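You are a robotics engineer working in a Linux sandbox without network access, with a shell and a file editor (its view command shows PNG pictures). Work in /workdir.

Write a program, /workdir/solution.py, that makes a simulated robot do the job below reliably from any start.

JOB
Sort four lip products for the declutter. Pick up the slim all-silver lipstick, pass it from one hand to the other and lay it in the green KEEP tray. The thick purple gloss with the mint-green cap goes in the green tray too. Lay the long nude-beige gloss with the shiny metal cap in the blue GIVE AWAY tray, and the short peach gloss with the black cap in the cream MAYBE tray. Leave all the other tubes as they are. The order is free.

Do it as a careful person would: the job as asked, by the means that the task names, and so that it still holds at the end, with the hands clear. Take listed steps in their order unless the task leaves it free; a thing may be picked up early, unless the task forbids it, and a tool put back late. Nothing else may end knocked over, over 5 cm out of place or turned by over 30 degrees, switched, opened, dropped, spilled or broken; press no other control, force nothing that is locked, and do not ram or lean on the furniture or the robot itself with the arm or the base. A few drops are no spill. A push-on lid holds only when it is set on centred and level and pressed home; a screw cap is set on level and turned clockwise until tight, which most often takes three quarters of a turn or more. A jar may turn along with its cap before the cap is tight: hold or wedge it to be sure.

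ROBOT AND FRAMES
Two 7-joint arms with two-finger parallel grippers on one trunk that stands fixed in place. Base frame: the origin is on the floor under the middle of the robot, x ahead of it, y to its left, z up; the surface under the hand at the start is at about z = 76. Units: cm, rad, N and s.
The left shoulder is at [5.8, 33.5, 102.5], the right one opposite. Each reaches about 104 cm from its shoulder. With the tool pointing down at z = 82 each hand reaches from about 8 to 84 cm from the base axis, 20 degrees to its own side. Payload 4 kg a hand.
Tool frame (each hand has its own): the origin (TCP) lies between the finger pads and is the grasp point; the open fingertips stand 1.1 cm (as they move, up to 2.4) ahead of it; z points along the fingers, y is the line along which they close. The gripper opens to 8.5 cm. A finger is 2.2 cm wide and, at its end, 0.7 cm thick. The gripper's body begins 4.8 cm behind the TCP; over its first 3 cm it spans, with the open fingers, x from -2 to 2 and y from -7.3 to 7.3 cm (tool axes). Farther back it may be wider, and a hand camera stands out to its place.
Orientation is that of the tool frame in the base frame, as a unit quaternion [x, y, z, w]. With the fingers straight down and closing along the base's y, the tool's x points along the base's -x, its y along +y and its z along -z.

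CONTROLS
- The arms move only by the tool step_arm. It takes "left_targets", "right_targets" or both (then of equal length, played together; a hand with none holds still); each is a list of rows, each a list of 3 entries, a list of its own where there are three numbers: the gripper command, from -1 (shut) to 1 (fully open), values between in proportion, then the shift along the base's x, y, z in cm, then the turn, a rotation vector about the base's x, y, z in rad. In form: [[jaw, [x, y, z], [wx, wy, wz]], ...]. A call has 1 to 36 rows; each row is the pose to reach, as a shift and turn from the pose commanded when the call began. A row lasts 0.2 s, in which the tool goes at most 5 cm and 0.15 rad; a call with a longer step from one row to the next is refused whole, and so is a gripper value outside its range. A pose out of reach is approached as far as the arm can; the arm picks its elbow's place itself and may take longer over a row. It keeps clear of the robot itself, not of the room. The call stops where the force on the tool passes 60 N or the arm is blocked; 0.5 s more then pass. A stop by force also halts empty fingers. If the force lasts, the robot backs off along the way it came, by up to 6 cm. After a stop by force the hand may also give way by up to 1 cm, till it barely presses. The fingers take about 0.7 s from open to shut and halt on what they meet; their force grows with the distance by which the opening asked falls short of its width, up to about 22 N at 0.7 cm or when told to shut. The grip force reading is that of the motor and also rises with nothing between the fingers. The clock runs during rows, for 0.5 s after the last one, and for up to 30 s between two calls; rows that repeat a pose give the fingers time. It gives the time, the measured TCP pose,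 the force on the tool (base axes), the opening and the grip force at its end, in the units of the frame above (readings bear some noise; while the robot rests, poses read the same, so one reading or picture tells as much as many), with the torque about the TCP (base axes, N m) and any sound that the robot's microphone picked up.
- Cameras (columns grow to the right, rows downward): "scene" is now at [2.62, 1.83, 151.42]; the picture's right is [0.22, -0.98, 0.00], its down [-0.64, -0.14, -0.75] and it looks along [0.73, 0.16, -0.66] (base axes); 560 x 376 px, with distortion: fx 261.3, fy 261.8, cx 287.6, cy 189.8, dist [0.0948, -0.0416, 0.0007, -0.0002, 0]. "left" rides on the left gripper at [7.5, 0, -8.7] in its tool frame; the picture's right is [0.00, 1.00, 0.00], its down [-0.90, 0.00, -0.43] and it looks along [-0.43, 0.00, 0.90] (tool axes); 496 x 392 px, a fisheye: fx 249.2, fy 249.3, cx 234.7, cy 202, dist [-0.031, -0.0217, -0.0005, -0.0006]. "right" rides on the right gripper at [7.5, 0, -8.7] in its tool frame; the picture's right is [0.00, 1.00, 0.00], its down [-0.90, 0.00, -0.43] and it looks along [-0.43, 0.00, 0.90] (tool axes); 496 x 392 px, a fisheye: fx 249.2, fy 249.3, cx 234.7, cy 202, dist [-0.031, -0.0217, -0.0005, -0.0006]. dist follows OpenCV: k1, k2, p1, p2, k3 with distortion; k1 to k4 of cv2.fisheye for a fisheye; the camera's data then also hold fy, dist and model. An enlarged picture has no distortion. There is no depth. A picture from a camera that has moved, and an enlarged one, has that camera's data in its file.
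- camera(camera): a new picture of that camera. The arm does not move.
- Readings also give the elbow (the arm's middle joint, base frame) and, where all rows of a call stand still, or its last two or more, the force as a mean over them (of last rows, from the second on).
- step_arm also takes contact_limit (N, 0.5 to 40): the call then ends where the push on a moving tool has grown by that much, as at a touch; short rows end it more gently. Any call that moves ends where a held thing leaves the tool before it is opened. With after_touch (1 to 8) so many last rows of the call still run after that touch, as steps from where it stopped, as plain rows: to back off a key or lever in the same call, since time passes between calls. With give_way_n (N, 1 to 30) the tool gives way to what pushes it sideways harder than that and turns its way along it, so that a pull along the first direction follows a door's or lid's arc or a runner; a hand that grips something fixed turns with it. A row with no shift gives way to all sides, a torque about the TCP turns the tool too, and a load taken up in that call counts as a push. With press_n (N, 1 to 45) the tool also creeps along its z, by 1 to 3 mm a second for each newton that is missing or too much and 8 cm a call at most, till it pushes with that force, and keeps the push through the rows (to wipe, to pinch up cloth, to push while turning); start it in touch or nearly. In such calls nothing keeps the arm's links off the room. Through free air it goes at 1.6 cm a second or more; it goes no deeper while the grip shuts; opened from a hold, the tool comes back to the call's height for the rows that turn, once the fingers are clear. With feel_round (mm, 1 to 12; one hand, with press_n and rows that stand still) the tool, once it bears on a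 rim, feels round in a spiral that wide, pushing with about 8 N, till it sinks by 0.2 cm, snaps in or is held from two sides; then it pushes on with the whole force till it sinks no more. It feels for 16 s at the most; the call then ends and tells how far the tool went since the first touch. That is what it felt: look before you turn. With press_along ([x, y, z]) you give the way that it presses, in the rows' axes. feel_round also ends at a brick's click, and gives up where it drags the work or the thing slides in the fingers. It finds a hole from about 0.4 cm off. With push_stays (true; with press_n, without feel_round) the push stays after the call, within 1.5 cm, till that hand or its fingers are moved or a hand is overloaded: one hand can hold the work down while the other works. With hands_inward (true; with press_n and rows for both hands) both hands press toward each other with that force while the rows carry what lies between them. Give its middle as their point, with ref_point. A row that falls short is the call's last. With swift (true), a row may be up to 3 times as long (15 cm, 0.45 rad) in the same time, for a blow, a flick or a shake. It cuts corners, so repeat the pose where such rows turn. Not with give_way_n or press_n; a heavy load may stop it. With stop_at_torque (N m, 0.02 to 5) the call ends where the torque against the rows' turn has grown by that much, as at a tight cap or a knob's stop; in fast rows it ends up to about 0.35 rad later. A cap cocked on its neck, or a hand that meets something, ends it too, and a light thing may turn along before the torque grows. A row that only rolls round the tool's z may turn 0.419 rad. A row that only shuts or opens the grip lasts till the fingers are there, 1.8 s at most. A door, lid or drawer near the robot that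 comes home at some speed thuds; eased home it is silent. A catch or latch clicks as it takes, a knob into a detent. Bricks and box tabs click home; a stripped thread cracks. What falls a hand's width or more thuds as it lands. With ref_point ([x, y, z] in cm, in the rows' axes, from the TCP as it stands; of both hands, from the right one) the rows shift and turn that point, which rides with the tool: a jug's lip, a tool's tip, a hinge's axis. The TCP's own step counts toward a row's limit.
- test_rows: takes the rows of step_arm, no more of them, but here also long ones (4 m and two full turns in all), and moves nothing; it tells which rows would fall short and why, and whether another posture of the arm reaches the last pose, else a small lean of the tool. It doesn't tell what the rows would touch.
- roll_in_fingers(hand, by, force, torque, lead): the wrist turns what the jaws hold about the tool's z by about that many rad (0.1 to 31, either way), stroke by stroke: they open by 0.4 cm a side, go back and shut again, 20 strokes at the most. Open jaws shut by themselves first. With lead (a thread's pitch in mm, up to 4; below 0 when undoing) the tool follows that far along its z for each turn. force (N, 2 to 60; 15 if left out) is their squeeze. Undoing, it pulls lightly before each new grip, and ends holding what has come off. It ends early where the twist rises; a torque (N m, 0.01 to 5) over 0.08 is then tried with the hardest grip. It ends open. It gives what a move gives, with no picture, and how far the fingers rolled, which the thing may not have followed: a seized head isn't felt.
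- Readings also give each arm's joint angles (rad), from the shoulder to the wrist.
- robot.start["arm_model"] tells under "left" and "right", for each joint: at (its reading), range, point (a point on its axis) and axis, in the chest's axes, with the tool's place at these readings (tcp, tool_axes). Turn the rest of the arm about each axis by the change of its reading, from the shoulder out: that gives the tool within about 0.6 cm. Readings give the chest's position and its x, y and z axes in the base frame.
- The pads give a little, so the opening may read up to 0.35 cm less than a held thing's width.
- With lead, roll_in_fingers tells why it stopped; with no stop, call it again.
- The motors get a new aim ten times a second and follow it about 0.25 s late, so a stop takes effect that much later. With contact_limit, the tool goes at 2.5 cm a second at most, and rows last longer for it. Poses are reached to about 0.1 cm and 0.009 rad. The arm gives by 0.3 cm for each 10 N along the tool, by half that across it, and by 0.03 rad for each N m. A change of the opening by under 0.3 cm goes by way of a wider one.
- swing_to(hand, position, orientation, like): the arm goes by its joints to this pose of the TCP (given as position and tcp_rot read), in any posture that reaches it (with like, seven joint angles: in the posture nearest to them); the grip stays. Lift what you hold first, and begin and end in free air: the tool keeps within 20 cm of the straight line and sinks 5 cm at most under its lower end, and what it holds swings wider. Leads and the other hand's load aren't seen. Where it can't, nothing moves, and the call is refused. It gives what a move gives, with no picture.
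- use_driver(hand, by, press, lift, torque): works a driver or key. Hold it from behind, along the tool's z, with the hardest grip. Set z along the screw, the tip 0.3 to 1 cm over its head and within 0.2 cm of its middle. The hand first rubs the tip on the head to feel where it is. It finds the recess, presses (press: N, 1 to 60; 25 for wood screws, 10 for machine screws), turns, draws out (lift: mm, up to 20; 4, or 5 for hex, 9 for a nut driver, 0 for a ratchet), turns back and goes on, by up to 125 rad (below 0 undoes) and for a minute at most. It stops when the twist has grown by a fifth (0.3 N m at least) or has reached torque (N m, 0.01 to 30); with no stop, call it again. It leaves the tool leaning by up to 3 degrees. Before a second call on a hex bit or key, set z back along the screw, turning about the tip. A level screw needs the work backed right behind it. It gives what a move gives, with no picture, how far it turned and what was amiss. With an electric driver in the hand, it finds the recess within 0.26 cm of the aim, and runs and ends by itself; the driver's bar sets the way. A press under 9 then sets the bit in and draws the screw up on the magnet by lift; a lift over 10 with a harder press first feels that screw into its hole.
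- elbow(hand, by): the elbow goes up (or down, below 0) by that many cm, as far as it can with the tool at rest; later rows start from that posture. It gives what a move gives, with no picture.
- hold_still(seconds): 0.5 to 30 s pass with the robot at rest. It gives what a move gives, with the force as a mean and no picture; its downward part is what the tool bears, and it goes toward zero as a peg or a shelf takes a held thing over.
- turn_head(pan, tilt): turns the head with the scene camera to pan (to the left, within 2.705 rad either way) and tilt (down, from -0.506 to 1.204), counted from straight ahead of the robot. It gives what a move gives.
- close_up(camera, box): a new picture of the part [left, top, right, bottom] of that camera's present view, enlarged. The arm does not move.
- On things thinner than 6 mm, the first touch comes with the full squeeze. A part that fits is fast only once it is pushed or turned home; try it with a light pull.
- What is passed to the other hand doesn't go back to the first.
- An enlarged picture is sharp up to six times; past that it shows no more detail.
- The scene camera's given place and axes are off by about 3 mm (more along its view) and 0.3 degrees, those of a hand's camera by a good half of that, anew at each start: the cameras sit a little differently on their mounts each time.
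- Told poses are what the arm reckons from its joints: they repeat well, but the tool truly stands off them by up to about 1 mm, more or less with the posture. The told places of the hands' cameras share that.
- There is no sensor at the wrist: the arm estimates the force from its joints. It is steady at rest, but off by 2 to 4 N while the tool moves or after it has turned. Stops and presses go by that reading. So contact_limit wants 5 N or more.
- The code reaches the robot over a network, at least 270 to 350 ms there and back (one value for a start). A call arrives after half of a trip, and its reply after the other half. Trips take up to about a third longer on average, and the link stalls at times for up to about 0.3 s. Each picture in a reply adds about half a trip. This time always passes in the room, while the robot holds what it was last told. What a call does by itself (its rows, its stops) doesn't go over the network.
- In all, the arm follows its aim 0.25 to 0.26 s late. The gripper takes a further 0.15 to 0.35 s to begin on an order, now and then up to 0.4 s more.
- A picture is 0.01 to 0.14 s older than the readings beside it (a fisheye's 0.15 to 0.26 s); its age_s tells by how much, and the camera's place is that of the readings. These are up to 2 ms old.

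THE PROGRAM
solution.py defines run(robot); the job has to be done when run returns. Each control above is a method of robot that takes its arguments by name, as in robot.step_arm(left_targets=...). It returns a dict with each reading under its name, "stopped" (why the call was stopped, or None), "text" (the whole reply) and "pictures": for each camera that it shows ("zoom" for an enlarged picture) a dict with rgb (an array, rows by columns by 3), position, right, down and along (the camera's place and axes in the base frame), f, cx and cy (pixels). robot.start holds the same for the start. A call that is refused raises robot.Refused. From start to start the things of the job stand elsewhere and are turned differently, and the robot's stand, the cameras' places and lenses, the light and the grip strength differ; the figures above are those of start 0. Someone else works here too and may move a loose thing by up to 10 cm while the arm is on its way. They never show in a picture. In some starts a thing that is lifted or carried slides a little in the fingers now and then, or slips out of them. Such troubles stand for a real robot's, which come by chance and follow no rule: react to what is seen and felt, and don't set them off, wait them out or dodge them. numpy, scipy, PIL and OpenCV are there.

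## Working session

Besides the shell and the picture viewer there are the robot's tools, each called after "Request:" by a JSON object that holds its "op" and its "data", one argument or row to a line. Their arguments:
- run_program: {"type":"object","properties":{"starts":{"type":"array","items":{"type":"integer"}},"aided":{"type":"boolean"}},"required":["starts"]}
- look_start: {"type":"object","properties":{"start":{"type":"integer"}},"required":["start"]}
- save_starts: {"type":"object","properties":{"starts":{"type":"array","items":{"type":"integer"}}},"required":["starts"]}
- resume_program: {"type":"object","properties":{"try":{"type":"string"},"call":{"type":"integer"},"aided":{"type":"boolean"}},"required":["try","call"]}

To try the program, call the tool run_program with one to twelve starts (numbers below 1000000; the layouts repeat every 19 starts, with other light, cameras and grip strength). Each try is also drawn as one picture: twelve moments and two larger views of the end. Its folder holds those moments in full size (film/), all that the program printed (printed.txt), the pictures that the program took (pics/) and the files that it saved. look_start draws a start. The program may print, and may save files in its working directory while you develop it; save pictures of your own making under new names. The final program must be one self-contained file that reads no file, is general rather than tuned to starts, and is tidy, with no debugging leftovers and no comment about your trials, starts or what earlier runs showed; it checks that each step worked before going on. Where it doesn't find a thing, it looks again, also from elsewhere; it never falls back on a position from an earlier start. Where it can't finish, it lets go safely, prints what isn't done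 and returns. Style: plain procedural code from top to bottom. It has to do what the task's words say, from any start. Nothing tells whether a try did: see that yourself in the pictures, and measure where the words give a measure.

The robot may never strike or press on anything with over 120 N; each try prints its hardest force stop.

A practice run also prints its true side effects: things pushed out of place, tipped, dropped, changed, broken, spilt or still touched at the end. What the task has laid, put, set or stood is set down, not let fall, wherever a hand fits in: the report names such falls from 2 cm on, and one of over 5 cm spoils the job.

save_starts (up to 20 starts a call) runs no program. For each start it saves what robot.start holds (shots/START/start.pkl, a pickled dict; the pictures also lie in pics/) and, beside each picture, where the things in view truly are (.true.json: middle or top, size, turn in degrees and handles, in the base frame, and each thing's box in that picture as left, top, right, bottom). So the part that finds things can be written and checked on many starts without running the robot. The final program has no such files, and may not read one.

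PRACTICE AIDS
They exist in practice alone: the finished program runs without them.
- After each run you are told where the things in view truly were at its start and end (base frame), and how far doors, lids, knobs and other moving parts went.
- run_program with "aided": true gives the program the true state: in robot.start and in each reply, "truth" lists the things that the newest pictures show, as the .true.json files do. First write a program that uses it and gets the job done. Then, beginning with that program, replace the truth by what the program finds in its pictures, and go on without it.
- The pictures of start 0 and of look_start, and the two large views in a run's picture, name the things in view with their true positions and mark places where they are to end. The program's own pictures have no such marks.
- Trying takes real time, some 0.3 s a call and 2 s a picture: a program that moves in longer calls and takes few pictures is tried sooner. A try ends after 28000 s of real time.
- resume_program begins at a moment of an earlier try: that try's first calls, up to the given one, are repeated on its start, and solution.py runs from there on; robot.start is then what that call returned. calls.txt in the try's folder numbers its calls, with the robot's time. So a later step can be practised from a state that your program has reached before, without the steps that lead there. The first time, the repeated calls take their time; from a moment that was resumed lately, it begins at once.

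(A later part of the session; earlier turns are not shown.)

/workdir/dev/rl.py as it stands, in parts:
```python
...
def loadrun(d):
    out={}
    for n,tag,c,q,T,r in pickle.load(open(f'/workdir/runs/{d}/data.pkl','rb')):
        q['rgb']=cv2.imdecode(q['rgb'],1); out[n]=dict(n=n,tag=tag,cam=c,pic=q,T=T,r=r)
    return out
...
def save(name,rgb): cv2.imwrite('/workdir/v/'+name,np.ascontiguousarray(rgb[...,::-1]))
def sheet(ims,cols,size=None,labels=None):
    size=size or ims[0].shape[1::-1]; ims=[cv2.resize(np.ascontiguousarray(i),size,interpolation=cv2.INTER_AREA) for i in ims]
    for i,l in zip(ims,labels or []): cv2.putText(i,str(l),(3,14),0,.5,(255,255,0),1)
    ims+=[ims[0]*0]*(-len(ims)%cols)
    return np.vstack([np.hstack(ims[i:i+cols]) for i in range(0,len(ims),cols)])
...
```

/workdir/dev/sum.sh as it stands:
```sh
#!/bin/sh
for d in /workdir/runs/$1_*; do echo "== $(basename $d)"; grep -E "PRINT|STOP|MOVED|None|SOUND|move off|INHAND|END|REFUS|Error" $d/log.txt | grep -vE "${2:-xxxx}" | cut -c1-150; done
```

Request:
{"op": "run_program", "data": {
  "starts": [11,13,1,3,5,7,10,12],
  "aided": true
}}

```text
start 11: the program ran to its end; ended at 320 s after 131 calls; force stops 0; side effects: none; picture: runs/010_start11/film.png
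truly, at the start (base frame, cm): slim cherry lipstick middle [67.0, -4.6, 76.6], turned -22.0 degrees; keep tray top [86.9, 17.5, 76.4], turned 118.0 degrees; orchid shimmer lip gloss middle [72.5, -17.1, 77.1], turned -14.0 degrees; nude lip gloss middle [57.9, -16.5, 76.7], turned -174.0 degrees; give away tray top [86.2, -28.5, 76.4], turned 101.0 degrees; peach mini lip gloss middle [64.0, 16.3, 76.7], turned -39.0 degrees; maybe tray top [93.8, -2.2, 76.4], turned 6.0 degrees; nude lip gloss wand middle [58.1, -18.4, 76.7], turned -174.0 degrees; pink mini lip gloss middle [65.1, 15.3, 76.6], turned -39.0 degrees; peach mini lip gloss wand middle [65.0, 17.5, 76.7], turned -39.0 degrees; pink mini lip gloss wand middle [65.9, 16.3, 76.6], turned -39.0 degrees; dusty rose lip gloss middle [66.9, 15.3, 76.7], turned -40.0 degrees; plum lip gloss middle [67.7, 13.8, 76.7], turned -40.0 degrees; dusty rose lip gloss wand middle [68.0, 16.6, 76.7], turned -40.0 degrees; clear lip gloss wand middle [65.3, -17.1, 76.7], turned 176.0 degrees; pearl lip oil middle [68.6, 10.8, 76.9], turned -40.0 degrees
truly, at the end (base frame, cm): slim cherry lipstick middle [82.9, 20.7, 77.0], turned -96.0 degrees; keep tray top [86.9, 17.5, 76.4], turned 118.0 degrees; orchid shimmer lip gloss middle [86.8, 15.0, 77.5], turned -60.0 degrees; nude lip gloss middle [87.2, -29.5, 77.1], turned 54.0 degrees; give away tray top [86.2, -28.5, 76.4], turned 101.0 degrees; peach mini lip gloss middle [90.6, -1.9, 77.1], turned -67.0 degrees; maybe tray top [93.8, -2.2, 76.4], turned 6.0 degrees; glass of water middle [55.0, -55.0, 80.6], turned -90.0 degrees; makeup brush middle [61.0, -44.0, 77.6], turned -10.0 degrees; swatch tile middle [63.0, 45.5, 76.3], turned -87.0 degrees; clear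 lip gloss wand middle [65.3, -17.1, 76.7], turned 176.0 degrees; coral lip gloss middle [66.7, -18.2, 76.7], turned -4.0 degrees; digital scale tare button middle [62.0, -71.4, 77.9], slid to -0.0 (shut 0.0, open 0.2); pink mini lip gloss wand middle [65.9, 16.3, 76.6], turned -39.0 degrees; pink mini lip gloss middle [65.1, 15.3, 76.6], turned -39.0 degrees; cotton pad middle [65.3, 68.6, 76.3], its own corners [[62.1, 74.0, 76.3], [60.4, 65.8, 76.3], [68.5, 63.2, 76.3], [70.2, 71.6, 76.3]], 100% lying open
truly, parts that move: digital scale tare button slides from 0 (shut) to 2 (open) mm: -0 at the start, -0 to -0 on the way, -0 at the end; spray button slides from 0 (shut) to 6 (open) mm: -0 at the start, -0 to -0 on the way, -0 at the end; pocket mirror lid turns from 0 (shut) to 125 (open) degrees: -0 at the start, -0 to -0 on the way, -0 at the end

start 13: the program ran to its end; ended at 346 s after 151 calls; force stops 0; side effects: none; picture: runs/010_start13/film.png
truly, at the start (base frame, cm): slim cherry lipstick middle [67.0, -9.6, 76.6], turned -22.0 degrees; keep tray top [92.4, 19.5, 76.4], turned 73.0 degrees; orchid shimmer lip gloss middle [72.5, -22.1, 77.1], turned -14.0 degrees; nude lip gloss middle [57.9, -21.5, 76.7], turned -174.0 degrees; give away tray top [83.0, -24.7, 76.4], turned 87.0 degrees; peach mini lip gloss middle [64.0, 11.3, 76.7], turned -39.0 degrees; maybe tray top [92.7, -3.5, 76.4], turned -159.0 degrees; peach mini lip gloss wand middle [65.0, 12.5, 76.7], turned -39.0 degrees; pink mini lip gloss middle [65.1, 10.3, 76.6], turned -39.0 degrees; pink mini lip gloss wand middle [65.9, 11.3, 76.6], turned -39.0 degrees; dusty rose lip gloss middle [66.9, 10.3, 76.7], turned -40.0 degrees; plum lip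 gloss middle [67.7, 8.8, 76.7], turned -40.0 degrees; dusty rose lip gloss wand middle [68.0, 11.6, 76.7], turned -40.0 degrees; plum lip gloss wand middle [68.8, 10.1, 76.7], turned -40.0 degrees; slim lilac lip gloss middle [69.1, 8.6, 76.5], turned -41.0 degrees; pearl lip oil middle [68.6, 5.8, 76.9], turned -40.0 degrees
truly, at the end (base frame, cm): slim cherry lipstick middle [91.2, 22.5, 77.0], turned 108.0 degrees; keep tray top [92.4, 19.5, 76.4], turned 73.0 degrees; orchid shimmer lip gloss middle [93.1, 17.1, 77.5], turned 72.0 degrees; nude lip gloss middle [84.0, -23.5, 77.1], turned 144.0 degrees; give away tray top [83.0, -24.7, 76.4], turned 87.0 degrees; peach mini lip gloss middle [89.1, -4.7, 77.1], turned -72.0 degrees; maybe tray top [92.7, -3.5, 76.4], turned -159.0 degrees; glass of water middle [55.0, -60.0, 80.6], turned -90.0 degrees; swatch tile middle [63.0, 40.5, 76.3], turned -87.0 degrees; makeup brush middle [61.0, -49.0, 77.6], turned -10.0 degrees; clear lip gloss wand middle [65.3, -22.1, 76.7], turned 176.0 degrees; coral lip gloss middle [66.7, -23.2, 76.7], turned -4.0 degrees; cotton pad middle [65.3, 63.6, 76.3], its own corners [[62.1, 69.0, 76.3], [60.4, 60.8, 76.3], [68.5, 58.2, 76.3], [70.2, 66.6, 76.3]], 100% lying open; clear lip gloss middle [65.4, -20.2, 76.7], turned 176.0 degrees; coral lip gloss wand middle [66.9, -21.4, 76.7], turned -4.0 degrees; dispenser dish middle [76.5, 61.5, 85.1], slid to -0.0 (shut 0.0, open 0.8)
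truly, parts that move: spray button slides from 0 (shut) to 6 (open) mm: -0 at the start, -0 to -0 on the way, -0 at the end; dispenser dish slides from 0 (shut) to 8 (open) mm: -0 at the start, -0 to -0 on the way, -0 at the end; lip palette lid turns from 0 (shut) to 125 (open) degrees: -0 at the start, -0 to -0 on the way, -0 at the end

start 1: the program ran to its end; ended at 356 s after 142 calls; force stops 0; side effects: brush was pushed out of place; picture: runs/010_start1/film.png
truly, at the start (base frame, cm): slim cherry lipstick middle [62.0, 0.4, 76.6], turned -22.0 degrees; keep tray top [84.7, 28.7, 76.4], turned 19.0 degrees; orchid shimmer lip gloss middle [67.5, -12.1, 77.1], turned -14.0 degrees; nude lip gloss middle [52.9, -11.5, 76.7], turned -174.0 degrees; give away tray top [83.9, -18.3, 76.4], turned 8.0 degrees; peach mini lip gloss middle [59.0, 21.3, 76.7], turned -39.0 degrees; maybe tray top [83.5, 7.9, 76.4], turned -16.0 degrees; nude lip gloss wand middle [53.1, -13.4, 76.7], turned -174.0 degrees; clear lip gloss wand middle [60.3, -12.1, 76.7], turned 176.0 degrees; pink mini lip gloss middle [60.1, 20.3, 76.6], turned -39.0 degrees; peach mini lip gloss wand middle [60.0, 22.5, 76.7], turned -39.0 degrees; pink mini lip gloss wand middle [60.9, 21.3, 76.6], turned -39.0 degrees; dusty rose lip gloss middle [61.9, 20.3, 76.7], turned -40.0 degrees; coral lip gloss middle [61.7, -13.2, 76.7], turned -4.0 degrees; plum lip gloss middle [62.7, 18.9, 76.7], turned -40.0 degrees; clear lip gloss middle [60.4, -10.2, 76.7], turned 176.0 degrees
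truly, at the end (base frame, cm): slim cherry lipstick middle [50.0, -2.3, 76.6], turned 0.0 degrees; keep tray top [84.7, 28.7, 76.4], turned 19.0 degrees; orchid shimmer lip gloss middle [88.5, 29.0, 77.5], turned 60.0 degrees; nude lip gloss middle [85.6, -17.7, 77.1], turned 102.0 degrees; give away tray top [83.9, -18.3, 76.4], turned 8.0 degrees; peach mini lip gloss middle [80.4, 7.2, 77.1], turned -54.0 degrees; maybe tray top [83.5, 7.9, 76.4], turned -16.0 degrees; glass of water middle [50.0, -50.0, 80.6], turned -90.0 degrees; swatch tile middle [58.0, 50.5, 76.3], turned -87.0 degrees; digital scale tare button middle [57.0, -66.4, 77.9], slid to -0.0 (shut 0.0, open 0.2); pink mini lip gloss wand middle [60.9, 21.3, 76.6], turned -39.0 degrees; pink mini lip gloss middle [60.1, 20.3, 76.6], turned -39.0 degrees; dusty rose lip gloss wand middle [63.0, 21.6, 76.7], turned -40.0 degrees; dusty rose lip gloss middle [61.9, 20.3, 76.7], turned -40.0 degrees; digital scale middle [66.0, -61.5, 76.9], turned -94.0 degrees; plum lip gloss wand middle [63.8, 20.1, 76.7], turned -40.0 degrees
truly, parts that move: digital scale tare button slides from 0 (shut) to 2 (open) mm: -0 at the start, -0 to -0 on the way, -0 at the end; pocket mirror lid turns from 0 (shut) to 125 (open) degrees: -0 at the start, -0 to -0 on the way, -0 at the end; spray button slides from 0 (shut) to 6 (open) mm: -0 at the start, -0 to -0 on the way, -0 at the end; lip palette lid turns from 0 (shut) to 125 (open) degrees: -0 at the start, -0 to -0 on the way, -0 at the end

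start 3: the program ran to its end; ended at 309 s after 121 calls; force stops 0; side effects: none; picture: runs/010_start3/film.png
truly, at the start (base frame, cm): slim cherry lipstick middle [62.0, -9.6, 76.6], turned -22.0 degrees; keep tray top [79.5, 25.4, 76.4], turned 174.0 degrees; orchid shimmer lip gloss middle [67.5, -22.1, 77.1], turned -14.0 degrees; nude lip gloss middle [52.9, -21.5, 76.7], turned -174.0 degrees; give away tray top [84.9, -32.1, 76.4], turned -157.0 degrees; peach mini lip gloss middle [59.0, 11.3, 76.7], turned -39.0 degrees; maybe tray top [83.4, -1.6, 76.4], turned 3.0 degrees; clear lip gloss wand middle [60.3, -22.1, 76.7], turned 176.0 degrees; nude lip gloss wand middle [53.1, -23.4, 76.7], turned -174.0 degrees; coral lip gloss middle [61.7, -23.2, 76.7], turned -4.0 degrees; clear lip gloss middle [60.4, -20.2, 76.7], turned 176.0 degrees; coral lip gloss wand middle [61.9, -21.4, 76.7], turned -4.0 degrees; orchid shimmer lip gloss wand middle [67.9, -20.7, 77.1], turned -14.0 degrees; peach mini lip gloss wand middle [60.0, 12.5, 76.7], turned -39.0 degrees; pink mini lip gloss wand middle [60.9, 11.3, 76.6], turned -39.0 degrees; pink mini lip gloss middle [60.1, 10.3, 76.6], turned -39.0 degrees
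truly, at the end (base frame, cm): slim cherry lipstick middle [80.4, 23.3, 77.0], turned 119.0 degrees; keep tray top [79.5, 25.4, 76.4], turned 174.0 degrees; orchid shimmer lip gloss middle [75.7, 25.0, 77.5], turned -48.0 degrees; nude lip gloss middle [86.4, -32.0, 77.1], turned 96.0 degrees; give away tray top [84.9, -32.1, 76.4], turned -157.0 degrees; peach mini lip gloss middle [80.7, -3.5, 77.1], turned -47.0 degrees; maybe tray top [83.4, -1.6, 76.4], turned 3.0 degrees; swatch tile middle [58.0, 40.5, 76.3], turned -87.0 degrees; glass of water middle [50.0, -60.0, 80.6], turned -90.0 degrees; makeup brush middle [56.0, -49.0, 77.6], turned -10.0 degrees; clear lip gloss wand middle [60.3, -22.1, 76.7], turned 176.0 degrees; coral lip gloss middle [61.7, -23.2, 76.7], turned -4.0 degrees; cotton pad middle [60.3, 63.6, 76.3], its own corners [[57.1, 69.0, 76.3], [55.4, 60.8, 76.3], [63.5, 58.2, 76.3], [65.2, 66.6, 76.3]], 100% lying open; clear lip gloss middle [60.4, -20.2, 76.7], turned 176.0 degrees; dispenser dish middle [71.5, 61.5, 85.1], slid to -0.0 (shut 0.0, open 0.8); coral lip gloss wand middle [61.9, -21.4, 76.7], turned -4.0 degrees
truly, parts that move: dispenser dish slides from 0 (shut) to 8 (open) mm: -0 at the start, -0 to -0 on the way, -0 at the end; spray button slides from 0 (shut) to 6 (open) mm: -0 at the start, -0 to -0 on the way, -0 at the end; pocket mirror lid turns from 0 (shut) to 125 (open) degrees: -0 at the start, -0 to -0 on the way, -0 at the end; lip palette lid turns from 0 (shut) to 125 (open) degrees: -0 at the start, -0 to -0 on the way, -0 at the end

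start 5: the program ran to its end; ended at 268 s after 109 calls; force stops 0; side effects: none; picture: runs/010_start5/film.png
truly, at the start (base frame, cm): slim cherry lipstick middle [62.0, -4.6, 76.6], turned -22.0 degrees; keep tray top [76.1, 20.7, 76.4], turned -92.0 degrees; orchid shimmer lip gloss middle [67.5, -17.1, 77.1], turned -14.0 degrees; nude lip gloss middle [52.9, -16.5, 76.7], turned -174.0 degrees; give away tray top [85.2, -19.5, 76.4], turned 92.0 degrees; peach mini lip gloss middle [59.0, 16.3, 76.7], turned -39.0 degrees; maybe tray top [86.2, 0.0, 76.4], turned -91.0 degrees; pink mini lip gloss middle [60.1, 15.3, 76.6], turned -39.0 degrees; peach mini lip gloss wand middle [60.0, 17.5, 76.7], turned -39.0 degrees; nude lip gloss wand middle [53.1, -18.4, 76.7], turned -174.0 degrees; dusty rose lip gloss middle [61.9, 15.3, 76.7], turned -40.0 degrees; pink mini lip gloss wand middle [60.9, 16.3, 76.6], turned -39.0 degrees; plum lip gloss middle [62.7, 13.9, 76.7], turned -40.0 degrees; pearl lip oil middle [63.6, 10.8, 76.9], turned -40.0 degrees; dusty rose lip gloss wand middle [63.0, 16.6, 76.7], turned -40.0 degrees; slim lilac lip gloss middle [64.1, 13.6, 76.5], turned -41.0 degrees
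truly, at the end (base frame, cm): slim cherry lipstick middle [74.6, 23.0, 77.0], turned 126.0 degrees; keep tray top [76.1, 20.7, 76.4], turned -92.0 degrees; orchid shimmer lip gloss middle [75.1, 17.6, 77.5], turned -66.0 degrees; nude lip gloss middle [86.0, -18.6, 77.1], turned 137.0 degrees; give away tray top [85.2, -19.5, 76.4], turned 92.0 degrees; peach mini lip gloss middle [87.0, -0.7, 77.1], turned -12.0 degrees; maybe tray top [86.2, 0.0, 76.4], turned -91.0 degrees; glass of water middle [50.0, -55.0, 80.6], turned -90.0 degrees; makeup brush middle [56.0, -44.0, 77.6], turned -10.0 degrees; swatch tile middle [58.0, 45.5, 76.3], turned -87.0 degrees; clear lip gloss wand middle [60.3, -17.1, 76.7], turned 176.0 degrees; coral lip gloss middle [61.7, -18.2, 76.7], turned -4.0 degrees; pink mini lip gloss wand middle [60.9, 16.3, 76.6], turned -39.0 degrees; spray button middle [80.0, -44.0, 89.2], slid to -0.0 (shut 0.0, open 0.6); digital scale tare button middle [57.0, -71.4, 77.9], slid to -0.0 (shut 0.0, open 0.2); pink mini lip gloss middle [60.1, 15.3, 76.6], turned -39.0 degrees
truly, parts that move: spray button slides from 0 (shut) to 6 (open) mm: -0 at the start, -0 to -0 on the way, -0 at the end; pocket mirror lid turns from 0 (shut) to 125 (open) degrees: -0 at the start, -0 to -0 on the way, -0 at the end; digital scale tare button slides from 0 (shut) to 2 (open) mm: -0 at the start, -0 to -0 on the way, -0 at the end

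start 7: the program ran to its end; ended at 299 s after 128 calls; force stops 0; side effects: none; picture: runs/010_start7/film.png
truly, at the start (base frame, cm): slim cherry lipstick middle [62.0, 0.4, 76.6], turned -22.0 degrees; keep tray top [82.4, 31.7, 76.4], turned -125.0 degrees; orchid shimmer lip gloss middle [67.5, -12.1, 77.1], turned -14.0 degrees; nude lip gloss middle [52.9, -11.5, 76.7], turned -174.0 degrees; give away tray top [78.9, -26.0, 76.4], turned -90.0 degrees; peach mini lip gloss middle [59.0, 21.3, 76.7], turned -39.0 degrees; maybe tray top [84.4, 6.4, 76.4], turned 16.0 degrees; nude lip gloss wand middle [53.1, -13.4, 76.7], turned -174.0 degrees; clear lip gloss wand middle [60.3, -12.1, 76.7], turned 176.0 degrees; coral lip gloss middle [61.7, -13.2, 76.7], turned -4.0 degrees; clear lip gloss middle [60.4, -10.2, 76.7], turned 176.0 degrees; coral lip gloss wand middle [61.9, -11.3, 76.7], turned -4.0 degrees; pink mini lip gloss middle [60.1, 20.4, 76.6], turned -39.0 degrees; peach mini lip gloss wand middle [60.0, 22.5, 76.7], turned -39.0 degrees; pink mini lip gloss wand middle [60.9, 21.3, 76.6], turned -39.0 degrees; dusty rose lip gloss middle [61.9, 20.3, 76.7], turned -40.0 degrees
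truly, at the end (base frame, cm): slim cherry lipstick middle [82.1, 34.3, 77.0], turned -90.0 degrees; keep tray top [82.4, 31.7, 76.4], turned -125.0 degrees; orchid shimmer lip gloss middle [81.7, 28.9, 77.5], turned 48.0 degrees; nude lip gloss middle [79.8, -23.7, 77.1], turned -30.0 degrees; give away tray top [78.9, -26.0, 76.4], turned -90.0 degrees; peach mini lip gloss middle [82.8, 4.2, 77.1], turned -36.0 degrees; maybe tray top [84.4, 6.4, 76.4], turned 16.0 degrees; glass of water middle [50.0, -50.0, 80.6], turned -90.0 degrees; makeup brush middle [56.0, -39.0, 77.6], turned -10.0 degrees; swatch tile middle [58.0, 50.5, 76.3], turned -87.0 degrees; digital scale tare button middle [57.0, -66.4, 77.9], slid to -0.0 (shut 0.0, open 0.2); pink mini lip gloss wand middle [60.9, 21.3, 76.6], turned -39.0 degrees; pink mini lip gloss middle [60.1, 20.4, 76.6], turned -39.0 degrees; dusty rose lip gloss wand middle [63.0, 21.6, 76.7], turned -40.0 degrees; dusty rose lip gloss middle [61.9, 20.3, 76.7], turned -40.0 degrees; digital scale middle [66.0, -61.5, 76.9], turned -94.0 degrees
truly, parts that move: digital scale tare button slides from 0 (shut) to 2 (open) mm: -0 at the start, -0 to -0 on the way, -0 at the end; spray button slides from 0 (shut) to 6 (open) mm: -0 at the start, -0 to -0 on the way, -0 at the end; pocket mirror lid turns from 0 (shut) to 125 (open) degrees: -0 at the start, -0 to -0 on the way, -0 at the end; lip palette lid turns from 0 (shut) to 125 (open) degrees: -0 at the start, -0 to -0 on the way, -0 at the end

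start 10: the program ran to its end; ended at 348 s after 147 calls; force stops 0; side effects: none; picture: runs/010_start10/film.png
truly, at the start (base frame, cm): slim cherry lipstick middle [67.0, -4.6, 76.6], turned -22.0 degrees; keep tray top [95.0, 20.7, 76.4], turned 94.0 degrees; orchid shimmer lip gloss middle [72.5, -17.1, 77.1], turned -14.0 degrees; nude lip gloss middle [57.9, -16.5, 76.7], turned -174.0 degrees; give away tray top [79.8, -30.6, 76.4], turned 176.0 degrees; peach mini lip gloss middle [64.0, 16.3, 76.7], turned -39.0 degrees; maybe tray top [84.3, 0.6, 76.4], turned 2.0 degrees; pink mini lip gloss middle [65.1, 15.3, 76.6], turned -39.0 degrees; peach mini lip gloss wand middle [65.0, 17.5, 76.7], turned -39.0 degrees; nude lip gloss wand middle [58.1, -18.4, 76.7], turned -174.0 degrees; dusty rose lip gloss middle [66.9, 15.3, 76.7], turned -40.0 degrees; pink mini lip gloss wand middle [65.9, 16.3, 76.6], turned -39.0 degrees; plum lip gloss middle [67.7, 13.8, 76.7], turned -40.0 degrees; pearl lip oil middle [68.6, 10.8, 76.9], turned -40.0 degrees; dusty rose lip gloss wand middle [68.0, 16.6, 76.7], turned -40.0 degrees; slim lilac lip gloss middle [69.1, 13.6, 76.5], turned -41.0 degrees
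truly, at the end (base frame, cm): slim cherry lipstick middle [93.3, 19.5, 77.0], turned 60.0 degrees; keep tray top [95.0, 20.7, 76.4], turned 94.0 degrees; orchid shimmer lip gloss middle [96.1, 23.5, 77.5], turned 91.0 degrees; nude lip gloss middle [81.6, -30.6, 77.1], turned 91.0 degrees; give away tray top [79.8, -30.6, 76.4], turned 176.0 degrees; peach mini lip gloss middle [81.7, -1.1, 77.1], turned -48.0 degrees; maybe tray top [84.3, 0.6, 76.4], turned 2.0 degrees; glass of water middle [55.0, -55.0, 80.6], turned -90.0 degrees; makeup brush middle [61.0, -44.0, 77.6], turned -10.0 degrees; swatch tile middle [63.0, 45.5, 76.3], turned -87.0 degrees; clear lip gloss wand middle [65.3, -17.1, 76.7], turned 176.0 degrees; coral lip gloss middle [66.7, -18.2, 76.7], turned -4.0 degrees; digital scale tare button middle [62.0, -71.4, 77.9], slid to -0.0 (shut 0.0, open 0.2); pink mini lip gloss wand middle [65.9, 16.3, 76.6], turned -39.0 degrees; pink mini lip gloss middle [65.1, 15.3, 76.6], turned -39.0 degrees; cotton pad middle [65.3, 68.6, 76.3], its own corners [[62.1, 74.0, 76.3], [60.4, 65.8, 76.3], [68.5, 63.2, 76.3], [70.2, 71.6, 76.3]], 100% lying open
truly, parts that move: digital scale tare button slides from 0 (shut) to 2 (open) mm: -0 at the start, -0 to -0 on the way, -0 at the end; spray button slides from 0 (shut) to 6 (open) mm: -0 at the start, -0 to -0 on the way, -0 at the end; lip palette lid turns from 0 (shut) to 125 (open) degrees: -0 at the start, -0 to -0 on the way, -0 at the end

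start 12: the program ran to its end; ended at 350 s after 136 calls; force stops 0; side effects: none; picture: runs/010_start12/film.png
truly, at the start (base frame, cm): slim cherry lipstick middle [62.0, -4.6, 76.6], turned -22.0 degrees; keep tray top [78.0, 26.3, 76.4], turned 93.0 degrees; orchid shimmer lip gloss middle [67.5, -17.1, 77.1], turned -14.0 degrees; nude lip gloss middle [52.9, -16.5, 76.7], turned -174.0 degrees; give away tray top [84.0, -20.8, 76.4], turned -86.0 degrees; peach mini lip gloss middle [59.0, 16.3, 76.7], turned -39.0 degrees; maybe tray top [81.8, -0.4, 76.4], turned 180.0 degrees; pink mini lip gloss middle [60.1, 15.3, 76.6], turned -39.0 degrees; peach mini lip gloss wand middle [60.0, 17.5, 76.7], turned -39.0 degrees; nude lip gloss wand middle [53.1, -18.4, 76.7], turned -174.0 degrees; pink mini lip gloss wand middle [60.9, 16.3, 76.6], turned -39.0 degrees; dusty rose lip gloss middle [61.9, 15.3, 76.7], turned -40.0 degrees; plum lip gloss middle [62.7, 13.9, 76.7], turned -40.0 degrees; dusty rose lip gloss wand middle [63.0, 16.6, 76.7], turned -40.0 degrees; pearl lip oil middle [63.6, 10.8, 76.9], turned -40.0 degrees; plum lip gloss wand middle [63.8, 15.1, 76.7], turned -40.0 degrees
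truly, at the end (base frame, cm): slim cherry lipstick middle [76.4, 24.6, 77.0], turned 54.0 degrees; keep tray top [78.0, 26.3, 76.4], turned 93.0 degrees; orchid shimmer lip gloss middle [67.5, -17.1, 77.1], turned -14.0 degrees; nude lip gloss middle [84.6, -19.9, 77.1], turned 144.0 degrees; give away tray top [84.0, -20.8, 76.4], turned -86.0 degrees; peach mini lip gloss middle [79.1, -2.1, 77.1], turned -47.0 degrees; maybe tray top [81.8, -0.4, 76.4], turned 180.0 degrees; glass of water middle [50.0, -55.0, 80.6], turned -90.0 degrees; makeup brush middle [56.0, -44.0, 77.6], turned -10.0 degrees; swatch tile middle [58.0, 45.5, 76.3], turned -87.0 degrees; clear lip gloss wand middle [60.3, -17.1, 76.7], turned 176.0 degrees; coral lip gloss middle [61.7, -18.2, 76.7], turned -4.0 degrees; pink mini lip gloss wand middle [60.9, 16.3, 76.6], turned -39.0 degrees; digital scale tare button middle [57.0, -71.4, 77.9], slid to -0.0 (shut 0.0, open 0.2); pink mini lip gloss middle [60.1, 15.3, 76.6], turned -39.0 degrees; cotton pad middle [60.3, 68.6, 76.3], its own corners [[57.1, 74.0, 76.3], [55.4, 65.8, 76.3], [63.5, 63.2, 76.3], [65.2, 71.6, 76.3]], 100% lying open
truly, parts that move: spray button slides from 0 (shut) to 6 (open) mm: -0 at the start, -0 to -0 on the way, -0 at the end; pocket mirror lid turns from 0 (shut) to 125 (open) degrees: -0 at the start, -0 to -0 on the way, -0 at the end; digital scale tare button slides from 0 (shut) to 2 (open) mm: -0 at the start, -0 to -0 on the way, -0 at the end; lip palette lid turns from 0 (shut) to 125 (open) degrees: -0 at the start, -0 to -0 on the way, -0 at the end
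```

```bash
/workdir/dev/sum.sh 010 "find1 .* None"
```

```text
== 010_start1
[86 t206] INHAND right silver lipstick [ 0.15 -0.31  1.26] dtilt -20 w 1.25
[88 t218] INHAND right silver lipstick [ 0.31 -0.19  1.46] dtilt -14 w 1.25
[89 t224] INHAND right silver lipstick [ 0.31 -0.18  1.47] dtilt -14 w 1.25
[90 t224] INHAND right silver lipstick [ 0.31 -0.18  1.47] dtilt -14 w 1.25
[91 t226] INHAND right silver lipstick [ 0.3  -0.18  1.48] dtilt -14 w 1.25
[92 t229] INHAND right silver lipstick [ 0.27 -0.32  1.74] dtilt -17 w 1.25
[92 t229] move off left [0.02 0.2  0.2  0.   0.   0.01] goal [48.07  1.72 82.72  0.    0.   -0.79] [-0.208, 0.885, -0.648, 1.902, -0.777, 0.398, 0.515
[93 t231] INHAND right silver lipstick [ 0.35 -0.26  1.7 ] dtilt -16 w 1.25
[93 t231] move off left [-0.01 -0.16 -0.22 -0.   -0.   -0.  ] goal [48.09  1.92 82.92  0.    0.   -0.78] [-0.209, 0.895, -0.653, 1.901, -0.778, 0.393,
[94 t233] INHAND right silver lipstick [ 0.72 -0.81  2.8 ] dtilt -25 w 1.25
[94 t233] PRINT Trying again: the left hand has not got the silver lipstick.
[95 t235] INHAND right silver lipstick [ 0.74 -0.78  2.77] dtilt -24 w 1.25
[98 t248] INHAND right silver lipstick [ 0.44 -0.4   2.  ] dtilt -33 w 1.25
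[99 t251] move off right [ 0.01  0.04  0.2  -0.   -0.01  0.  ] goal [50.    2.52 78.65  1.57  0.09  0.  ] [0.417, 0.892, -0.405, 1.435, 0.335, 0.834, 
[101 t254] move off right [-0.02  0.02 -0.16 -0.   -0.    0.  ] goal [50.    2.52 82.15  1.57  0.09  0.  ] [0.407, 0.843, -0.424, 1.421, 0.318, 0.892,
[109 t261] find5 silver lipstick None true (array([50.  ,  0.15, 76.6 ]), np.float64(1.5707963267948966), 90)
[117 t295] MOVED makeup brush [56.0, -38.9, 77.6] [56.1, -38.9, 81.4] -10.0 -10.0
[117 t295] INHAND right silver lipstick [ -8.47 -32.26   4.06] dtilt -0 w 1.39
[118 t306] MOVED makeup brush [56.1, -38.9, 81.4] [47.9, 12.5, 80.8] -10.0 -10.0
[119 t307] INHAND right silver lipstick [ 9.15 10.9  -6.64] dtilt -10 w 1.39
[120 t312] INHAND right silver lipstick [ 9.15 10.89 -6.65] dtilt -10 w 1.39
[121 t312] INHAND right silver lipstick [ 9.15 10.89 -6.65] dtilt -10 w 1.39
[122 t314] INHAND right silver lipstick [ 9.16 10.9  -6.64] dtilt -10 w 1.39
[123 t316] INHAND right silver lipstick [ 9.15 10.89 -6.65] dtilt -10 w 1.39
[124 t318] INHAND right silver lipstick [ 9.22 10.91 -6.66] dtilt -11 w 1.39
[124 t318] move off left [-0.08 -0.01  0.1  -0.02  0.01 -0.  ] goal [42.13 15.72 82.74  0.01 -0.   -0.79] [-0.489, 0.78, -0.503, 2.129, -0.89, 0.581, 
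[125 t320] MOVED makeup brush [47.8, 12.6, 80.8] [47.9, 12.8, 80.5] -10.0 -8.0
[125 t320] INHAND left silver lipstick [ 5.97  6.61 12.97] dtilt -10 w 1.25
[126 t323] INHAND left silver lipstick [ 5.97  6.61 12.97] dtilt -10 w 1.25
[128 t334] MOVED makeup brush [47.9, 12.8, 80.4] [86.8, 25.7, 80.9] -8.0 -14.0
[128 t334] INHAND left silver lipstick [-23.32  36.15  -1.78] dtilt 0 w 1.25
[129 t334] INHAND left silver lipstick [-23.32  36.15  -1.78] dtilt 0 w 1.25
[130 t336] MOVED makeup brush [86.8, 25.7, 80.9] [86.5, 25.9, 80.9] -14.0 -14.0
[130 t336] INHAND left silver lipstick [-23.11  36.15  -1.44] dtilt 0 w 1.25
[131 t339] MOVED makeup brush [86.5, 25.9, 80.9] [86.5, 26.0, 78.8] -14.0 -14.0
[131 t339] INHAND left silver lipstick [-22.39  36.03  -5.17] dtilt 0 w 1.25
[131 t339] move off left [ 0.05 -0.02  0.37  0.01  0.01  0.  ] goal [80.35 28.31 79.15 -0.31  0.26  0.  ] [0.113, 1.107, 0.225, 0.866, -0.335, 0.941, 
[132 t342] MOVED makeup brush [86.5, 26.0, 78.8] [86.5, 27.6, 79.1] -14.0 -7.0
[133 t344] move off left [-0.01 -0.01 -0.4  -0.   -0.01 -0.  ] goal [80.35 28.31 82.65 -0.31  0.26  0.  ] [0.108, 1.089, 0.229, 0.806, -0.321, 1.035, 
[142 t353] PRINT Not done: set()
[142 t353] END real 356 cpu 72
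== 010_start10
[54 t126] grasp left cinf None None
[74 t169] find5 purple gloss None true (array([52.4 , -1.57, 77.1 ]), np.float64(1.5707963267948966), 90)
[82 t197] INHAND left purple gloss [-0.86 -0.27  3.69] dtilt 0 w 1.12
[83 t199] PRINT Trying again: the left hand has not got the purple gloss.
[123 t297] INHAND right silver lipstick [-0.    0.74 -0.51] dtilt -0 w 1.23
[124 t303] INHAND right silver lipstick [-0.01  0.73 -0.51] dtilt -0 w 1.23
[125 t303] INHAND right silver lipstick [-0.01  0.73 -0.51] dtilt -0 w 1.23
[126 t305] INHAND right silver lipstick [-0.01  0.73 -0.5 ] dtilt -0 w 1.23
[127 t307] INHAND right silver lipstick [ 0.    0.73 -0.51] dtilt -0 w 1.23
[128 t309] INHAND right silver lipstick [ 0.04  0.81 -0.52] dtilt 1 w 1.23
[129 t311] INHAND left silver lipstick [-0.6   0.5   0.58] dtilt 1 w 1.17
[130 t314] INHAND left silver lipstick [-0.6   0.5   0.58] dtilt 1 w 1.17
[147 t345] PRINT Not done: set()
[147 t345] END real 351 cpu 61
== 010_start11
[16 t45] INHAND right nude gloss [-0.45 -0.02 -0.22] dtilt 0 w 1.37
[17 t53] INHAND right nude gloss [-0.51  0.01 -0.13] dtilt -0 w 1.37
[18 t53] INHAND right nude gloss [-0.51  0.01 -0.13] dtilt -0 w 1.37
[19 t55] INHAND right nude gloss [-0.49  0.11 -0.14] dtilt -0 w 1.37
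[20 t58] INHAND right nude gloss [-0.49  0.05 -0.21] dtilt 0 w 1.37
[51 t120] find5 peach gloss None true (array([49.95, -0.1 , 76.7 ]), np.float64(0.0), 90)
[74 t178] grasp left cinf None None
[85 t212] INHAND right purple gloss [-0.36  0.11 -0.29] dtilt -0 w 2.32
[131 t318] PRINT Not done: set()
[131 t318] END real 312 cpu 56
== 010_start12
[16 t44] INHAND right nude gloss [-0.36  0.1  -0.22] dtilt -0 w 1.36
[57 t146] grasp left cinf None None
[57 t146] PRINT Trying again: the purple gloss is out of the left hand's reach.
[67 t172] grasp left cinf None None
[67 t172] PRINT Trying again: the purple gloss is out of the left hand's reach.
[77 t199] grasp left cinf None None
[77 t199] PRINT Trying again: the purple gloss is out of the left hand's reach.
[87 t225] grasp left cinf None None
[87 t225] PRINT Trying again: the purple gloss is out of the left hand's reach.
[97 t253] grasp left cinf None None
[97 t253] PRINT Trying again: the purple gloss is out of the left hand's reach.
[113 t301] INHAND right silver lipstick [ 0.38  0.26 -0.19] dtilt -1 w 1.24
[114 t307] INHAND right silver lipstick [ 0.37  0.2  -0.26] dtilt -1 w 1.24
[115 t307] INHAND right silver lipstick [ 0.37  0.2  -0.26] dtilt -1 w 1.24
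[116 t309] INHAND right silver lipstick [ 0.37  0.19 -0.25] dtilt -1 w 1.24
[117 t311] INHAND right silver lipstick [ 0.37  0.2  -0.26] dtilt -1 w 1.24
[118 t313] INHAND right silver lipstick [ 0.37  0.27 -0.24] dtilt -1 w 1.24
[119 t315] INHAND left silver lipstick [0.36 0.21 0.44] dtilt -0 w 1.16
[120 t318] INHAND left silver lipstick [0.37 0.21 0.44] dtilt -0 w 1.16
[122 t328] INHAND left silver lipstick [0.35 0.01 0.19] dtilt -0 w 1.16
[123 t328] INHAND left silver lipstick [0.35 0.01 0.19] dtilt -0 w 1.16
[125 t334] INHAND left silver lipstick [0.37 0.04 0.26] dtilt -1 w 1.16
[136 t347] PRINT Not done: {'purple gloss'}
[136 t347] END real 384 cpu 78
== 010_start13
[16 t44] INHAND right nude gloss [-0.27 -0.02  0.15] dtilt 4 w 1.37
[17 t48] INHAND right nude gloss [-0.25  0.03  0.13] dtilt 3 w 1.37
[18 t48] INHAND right nude gloss [-0.3   0.03  0.22] dtilt 3 w 1.37
[19 t50] INHAND right nude gloss [-0.28 -0.04  0.25] dtilt 4 w 1.37
[20 t53] move off right [ 0.07  0.07  0.28 -0.   -0.   -0.  ] goal [ 82.72 -25.03  79.2    0.94   0.44   0.  ] [-0.134, 1.232, -0.356, 0.679, -0.024, 
[21 t54] move off right [-0.01 -0.08 -0.29  0.01  0.   -0.  ] goal [ 82.79 -24.96  79.48   0.94   0.43  -0.  ] [-0.136, 1.237, -0.358, 0.674, -0.024, 
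[51 t115] find5 peach gloss None true (array([50.05, -0.1 , 76.7 ]), np.float64(0.0), 90)
[74 t166] grasp left cinf None None
[94 t208] find5 purple gloss None true (array([52.4 , -1.67, 77.1 ]), np.float64(1.5707963267948966), 90)
[117 t255] grasp left cinf None None
[127 t296] INHAND right silver lipstick [-0.14  0.9  -0.44] dtilt 0 w 1.25
[128 t302] INHAND right silver lipstick [-0.14  0.88 -0.5 ] dtilt -1 w 1.25
[129 t302] INHAND right silver lipstick [-0.14  0.88 -0.5 ] dtilt -1 w 1.25
[130 t304] INHAND right silver lipstick [-0.14  0.88 -0.48] dtilt -1 w 1.25
[131 t306] INHAND right silver lipstick [-0.14  0.88 -0.5 ] dtilt -1 w 1.25
[132 t308] INHAND right silver lipstick [-0.19  0.87 -0.53] dtilt 0 w 1.25
[133 t310] INHAND left silver lipstick [-0.59  0.62  0.54] dtilt 0 w 1.18
[134 t312] INHAND left silver lipstick [-0.59  0.62  0.54] dtilt 0 w 1.18
[151 t343] PRINT Not done: set()
[151 t343] END real 359 cpu 65
== 010_start3
[79 t198] PRINT Trying again: the silver lipstick is not where it was seen.
[98 t259] INHAND right silver lipstick [ 0.09  0.45 -0.37] dtilt -0 w 1.22
[99 t264] INHAND right silver lipstick [ 0.08  0.45 -0.42] dtilt -0 w 1.22
[100 t264] INHAND right silver lipstick [ 0.08  0.45 -0.42] dtilt -0 w 1.22
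[101 t267] INHAND right silver lipstick [ 0.08  0.45 -0.4 ] dtilt -0 w 1.22
[102 t269] INHAND right silver lipstick [ 0.08  0.45 -0.42] dtilt -0 w 1.22
[103 t271] INHAND right silver lipstick [ 0.08  0.47 -0.39] dtilt 1 w 1.22
[104 t273] INHAND left silver lipstick [-0.08  0.43  0.54] dtilt 0 w 1.16
[105 t276] INHAND left silver lipstick [-0.08  0.43  0.54] dtilt 0 w 1.16
[121 t306] PRINT Not done: set()
[121 t306] END real 357 cpu 73
== 010_start5
[16 t44] INHAND right nude gloss [-0.38 -0.02 -0.04] dtilt 0 w 1.36
[17 t49] INHAND right nude gloss [-0.42  0.01 -0.14] dtilt -0 w 1.36
[18 t49] INHAND right nude gloss [-0.42  0.01 -0.14] dtilt -0 w 1.36
[85 t208] INHAND right silver lipstick [0.36 0.01 0.03] dtilt -0 w 1.24
[95 t248] INHAND left silver lipstick [ 0.36 -0.14  0.12] dtilt -0 w 1.16
[109 t266] PRINT Not done: set()
[109 t266] END real 286 cpu 53
== 010_start7
[17 t48] STOPPED step_arm stopped in row 12 (right hand): the held thing left the tool; the commanded pose is now the measured one
[17 t48] INHAND right nude gloss [ -1.14 -14.91   4.54] dtilt 0 w 0.24
[17 t48] move off right [-8.96  4.07  0.1   0.27 -0.    0.01] goal [ 79.66 -26.08  83.26   0.94   0.26   0.  ] [-0.14, 0.991, -0.452, 1.08, 0.166, 1.0
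[18 t50] move off right [-0.1   0.18 -0.07  0.    0.    0.  ] goal [ 70.7  -22.01  83.36   1.21   0.26   0.01] [-0.14, 0.991, -0.454, 1.082, 0.166, 1.
[18 t50] PRINT Trying again: the right hand has not got the nude gloss.
[19 t52] move off right [-0.05  0.    0.16 -0.    0.   -0.  ] goal [ 70.18 -23.05  94.     1.22   0.26   0.01] [-0.154, 0.874, -0.476, 0.958, 0.134, 1
[128 t296] PRINT Not done: set()
[128 t296] END real 308 cpu 58
```

```bash
cd /workdir; grep -E "find. silver" runs/010_start1/log.txt runs/010_start3/log.txt | cut -c1-140; sed -n '/^\[74 /,/^\[92 /p' runs/010_start10/log.txt | grep -v "tray 5"| cut -c1-140; sed -n '/^\[25 /,/^\[28 /p' runs/010_start7/log.txt | cut -c1-140; grep -h jaw runs/010_start1/log.txt | sed -n 7,8p; cd dev; cat > t7.py <<'EOF'
from rl import *
ims=[];lab=[]
for d in sorted(glob.glob('/workdir/runs/010*')):
    R=loadrun(d.split('/')[-1])
    for n,e in R.items():
        if e['tag'].startswith('pass_over'): ims.append(e['pic']['rgb'][40:300,110:400]); lab.append(f'{d[-2:]} {n}')
        if d.endswith('t1') and 109<n<116 or d.endswith('t3') and n==79: ims.append(e['pic']['rgb'][40:300,110:400]); lab.append(f'{d[-2:]} {n}')
save('a.png',sheet(ims,4,(348,312),lab))
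EOF
python t7.py
```

```text
runs/010_start1/log.txt:[78 t178] find5 silver lipstick [63.25  2.29 76.62] 69 s0.88 err [-0.23 -0.45] 1 z76.6 tilt90
runs/010_start1/log.txt:[80 t195] find1 silver lipstick [62.63  2.7  76.62] 68 s0.88 err [-0.08  0.27] 0 z76.6 tilt90
runs/010_start1/log.txt:[109 t261] find5 silver lipstick None true (array([50.  ,  0.15, 76.6 ]), np.float64(1.5707963267948966), 90)
runs/010_start1/log.txt:[109 t261] find5 silver lipstick [ 53.03 -39.28  76.62] 168 s0.57 err [34.53  3.03] -102 z76.6 tilt90
runs/010_start1/log.txt:[111 t283] find1 silver lipstick [ 52.44 -38.16  76.62] -11 s0.58 err [33.41  2.44] 79 z76.6 tilt90
runs/010_start1/log.txt:[135 t346] find1 silver lipstick [83.59 27.68 77.02] 178 s0.49 err [ 27.53 -33.59] 88 z76.6 tilt90
runs/010_start3/log.txt:[77 t179] find5 silver lipstick [62.9  -7.67 76.62] 68 s0.92 err [-0.33 -0.11] 0 z76.6 tilt90
runs/010_start3/log.txt:[79 t198] find1 silver lipstick None true (array([62.92, -7.33, 76.6 ]), np.float64(1.1868238913561442), 90)
runs/010_start3/log.txt:[86 t205] find5 silver lipstick [62.87 -7.7  76.62] 68 s0.91 err [-0.37 -0.09] 0 z76.6 tilt90
runs/010_start3/log.txt:[86 t205] find5 silver lipstick [62.9  -7.67 76.62] 68 s0.92 err [-0.33 -0.11] 0 z76.6 tilt90
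runs/010_start3/log.txt:[88 t218] find1 silver lipstick [62.9  -7.13 76.62] 68 s0.86 err [0.18 0.09] 0 z76.6 tilt90
runs/010_start3/log.txt:[90 t232] find1 silver lipstick [62.83 -7.23 76.62] 69 s0.79 err [0.06 0.12] 1 z76.6 tilt90
runs/010_start3/log.txt:[114 t298] find1 silver lipstick [82.8  24.59 77.02] -149 s0.68 err [ 0.27 -0.03] -178 z77.0 tilt90
[74 t169] find5 purple gloss None true (array([52.4 , -1.57, 77.1 ]), np.float64(1.5707963267948966), 90)
[74 t169] find5 purple gloss [52.9  -1.8  77.12] 96 s0.83 err [-0.23 -0.5 ] 6 z77.1 tilt90
[74 t169] grasp left c2.5 p45 ends0 mid[-0.39  0.    1.71] ax[-0.71 -0.   -0.71] tray 4.640000000000001
[74 t169] grasp right c6.8 p0 ends0 mid[0.   0.   1.42] ax[1. 0. 0.] table 4.640000000000001
[76 t185] find1 purple gloss [52.54 -1.76 77.12] 90 s0.96 err [-0.19 -0.14] 0 z77.1 tilt90
[76 t185] grasp left c2.5 p40 ends0 mid[-0.32  0.    1.76] ax[-0.77 -0.   -0.64] tray 4.640000000000001
[81 t196] jaw left 1.14 w 2.31 F 30.7 [1.3, 0.1, -0.8] [52.5  -0.66 78.73]
[82 t197] INHAND left purple gloss [-0.86 -0.27  3.69] dtilt 0 w 1.12
[83 t199] jaw left 4.24 w 4.25 F 0.1 [0.4, 0.8, -2.3] [52.45 -0.69 82.04]
[83 t199] PRINT Trying again: the left hand has not got the purple gloss.
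[90 t206] find5 purple gloss [53.19 -3.47 77.12] 89 s0.83 err [-0.14 -0.49] 5 z77.1 tilt90
[90 t206] grasp left c2.5 p40 ends0 mid[-0.32  0.    1.76] ax[-0.77 -0.   -0.64] tray 4.640000000000001
[90 t206] grasp right c6.5 p0 ends0 mid[0.   0.   1.42] ax[1. 0. 0.] table 4.640000000000001
[92 t221] find1 purple gloss [52.85 -3.42 77.12] 84 s0.96 err [-0.13 -0.15] 0 z77.1 tilt90
[25 t56] tray 5 green [83.84 32.04] 55 err [1.44 0.34 0.17]
[25 t56] find5 nude gloss [ 58.   -15.94  76.7 ] -88 s0.94 err [-0.22  1.08] 1 z76.7 tilt90
[25 t56] grasp left c7.5 p20 ends0 mid[-2.13  0.    1.45] ax[0.94 0.   0.34] table 3.8
[25 t56] grasp right c2.8 p15 ends0 mid[1.93 0.   2.65] ax[-0.97 -0.   -0.26] tray 3.8
[27 t71] find1 nude gloss [ 56.85 -16.23  76.7 ] -88 s0.76 err [ 0.05 -0.07] 1 z76.7 tilt90
[27 t71] grasp right c2.8 p15 ends0 mid[1.93 0.   2.65] ax[-0.97 -0.   -0.26] tray 3.8
[32 t81] jaw right 0.30 w 1.35 F 32.7 [-0.4, 1.2, -0.9] [ 57.14 -18.71  78.8 ]
[33 t83] place right c0.5 [ 78.48 -27.7   79.16  54.    15.     0.  ]
[35 t86] tray 1 blue [ 79.05 -25.97] 91 err [0.15 0.03 1.08]
[35 t86] place right c0.4 [ 77.76 -27.28  79.16  60.    15.     0.  ]
[38 t94] jaw right 2.10 w 2.05 F 0.1 [-1.2, 0.0, -0.4] [ 77.73 -27.33  79.2 ]
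[41 t97] find1 nude gloss [ 78.97 -25.07  77.1 ] -119 s0.50 err [ 0.02 -0.04] 1 z77.1 tilt90
[48 t105] tray 5 green [83.85 32.05] 55 err [1.45 0.35 0.21]
[48 t105] find5 peach gloss [61.16 22.91 76.7 ] 52 s0.86 err [ 1.27 -0.67] 1 z76.7 tilt90
[48 t105] grasp left c7.7 p0 ends1 mid[0.6  0.   1.29] ax[ 0 -1  0] tray 8.5
[48 t105] grasp right c42.7 p35 ends0 mid[1.04 0.   3.24] ax[0.82 0.   0.57] tray 2.8
[50 t121] find1 peach gloss [59.57 22.34 76.7 ] 50 s0.77 err [-0.19  0.21] -1 z76.7 tilt90
[50 t121] grasp left c5.6 p0 ends1 mid[0.6  0.   1.29] ax[ 0 -1  0] tray 8.5
[55 t135] jaw left 5.00 w 6.16 F 33.5 [-2.1, 1.7, 1.7] [59.18 22.85 78.  ]
[56 t136] place left c2.0 [ 82.88   6.    78.51 -30.    25.     0.  ]
[58 t142] tray 1 cream [84.26  6.3 ] 16 err [-0.14 -0.1   0.08]
[58 t142] place left c1.8 [ 82.39   6.03  78.51 -36.    25.     0.  ]
[61 t149] jaw left 6.80 w 6.83 F 0.1 [3.4, 0.5, -0.1] [82.41  6.05 78.57]
[64 t153] find1 peach gloss None true (array([83.59,  5.29, 77.1 ]), np.float64(0.9424777960769379), 90)
[71 t159] tray 5 green [83.84 32.04] 55 err [1.44 0.34 0.21]
[71 t159] find5 purple gloss [ 68.97 -10.87  77.12] 83 s0.77 err [ 0.42 -1.13] 7 z77.1 tilt90
[71 t159] grasp left c3.9 p45 ends0 mid[1.02 0.   3.12] ax[-0.71 -0.   -0.71] tray 4.640000000000001
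[71 t159] grasp right c8.2 p0 ends0 mid[-2.    0.    1.42] ax[1. 0. 0.] table 4.640000000000001
[74 t176] find1 purple gloss [ 67.67 -11.23  77.12] 77 s0.94 err [-0.24  0.04] 1 z77.1 tilt90
[74 t176] grasp left c3.7 p50 ends0 mid[-0.45  0.    1.64] ax[-0.64 -0.   -0.77] tray 4.640000000000001
[79 t186] jaw left 1.14 w 2.32 F 34.1 [-0.6, -0.5, 1.6] [ 67.88 -10.15  78.57]
[80 t187] place left c0.7 [ 81.75  30.72  78.92 -42.    50.     0.  ]
[82 t192] tray 1 green [82.34 31.51] 56 err [-0.06 -0.19  0.55]
[82 t192] place left c0.7 [ 80.27  30.18  78.92 -42.    50.     0.  ]
[85 t199] jaw left 2.94 w 2.92 F 0.0 [2.2, -1.6, -1.5] [80.27 30.18 78.87]
[88 t203] find1 purple gloss [80.9  29.48 77.52] 137 s0.93 err [-0.15  0.1 ] -1 z77.5 tilt90
[95 t210] tray 5 green [83.84 32.04] 55 err [1.44 0.34 0.3 ]
[95 t210] find5 silver lipstick [64.06  2.94 76.62] 69 s0.95 err [ 0.68 -0.96] 1 z76.6 tilt90
[95 t210] grasp left c6.3 p0 ends0 mid[0.   0.   1.94] ax[-1. -0. -0.] table 3.6399999999999997
[95 t210] grasp right c2.6 p5 ends0 mid[-2.69  0.    1.8 ] ax[1.   0.   0.09] hand 3.6399999999999997
[97 t226] find1 silver lipstick [62.96  2.52 76.62] 69 s0.87 err [-0.13 -0.1 ] 1 z76.6 tilt90
[97 t226] grasp right c2.5 p5 ends0 mid[-2.69  0.    1.8 ] ax[1.   0.   0.09] hand 3.6399999999999997
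[102 t236] jaw right 0.14 w 1.24 F 33.7 [-1.1, 1.8, 0.6] [63.92  4.88 78.68]
[110 t263] jaw left 0.14 w 1.16 F 33.5 [0.3, 1.6, -0.5] [48.01  1.72 82.71]
[111 t265] jaw right 2.84 w 2.83 F 0.1 [0.7, 1.7, 1.1] [52.45 -1.96 81.89]
[113 t270] place left c1.5 [82.72 33.75 79.15  6.   15.    0.  ]
[115 t278] tray 1 green [82.4  31.44] 56 err [ 0.   -0.26  0.86]
[115 t278] place left c1.7 [81.93 34.42 79.15  0.   15.    0.  ]
[118 t286] jaw left 1.94 w 1.97 F 0.0 [-2.4, 1.6, 1.8] [81.91 34.37 79.1 ]
[121 t289] find1 silver lipstick [85.21 34.08 77.02] -179 s0.57 err [ 0.66 -0.22] -179 z77.0 tilt90
[128 t296] tray 5 green [83.83 32.05] 55 err [1.43 0.35 0.31]
[128 t296] PRINT Not done: set()
[128 t296] END real 308 cpu 58
[85 t205] jaw right 0.14 w 1.25 F 40.7 [0.1, -0.9, -3.0] [63.61  4.97 78.7 ]
[93 t231] jaw left 0.14 w 0.0 F 33.2 [-0.8, 1.2, -2.7] [48.08  1.76 82.7 ]
```

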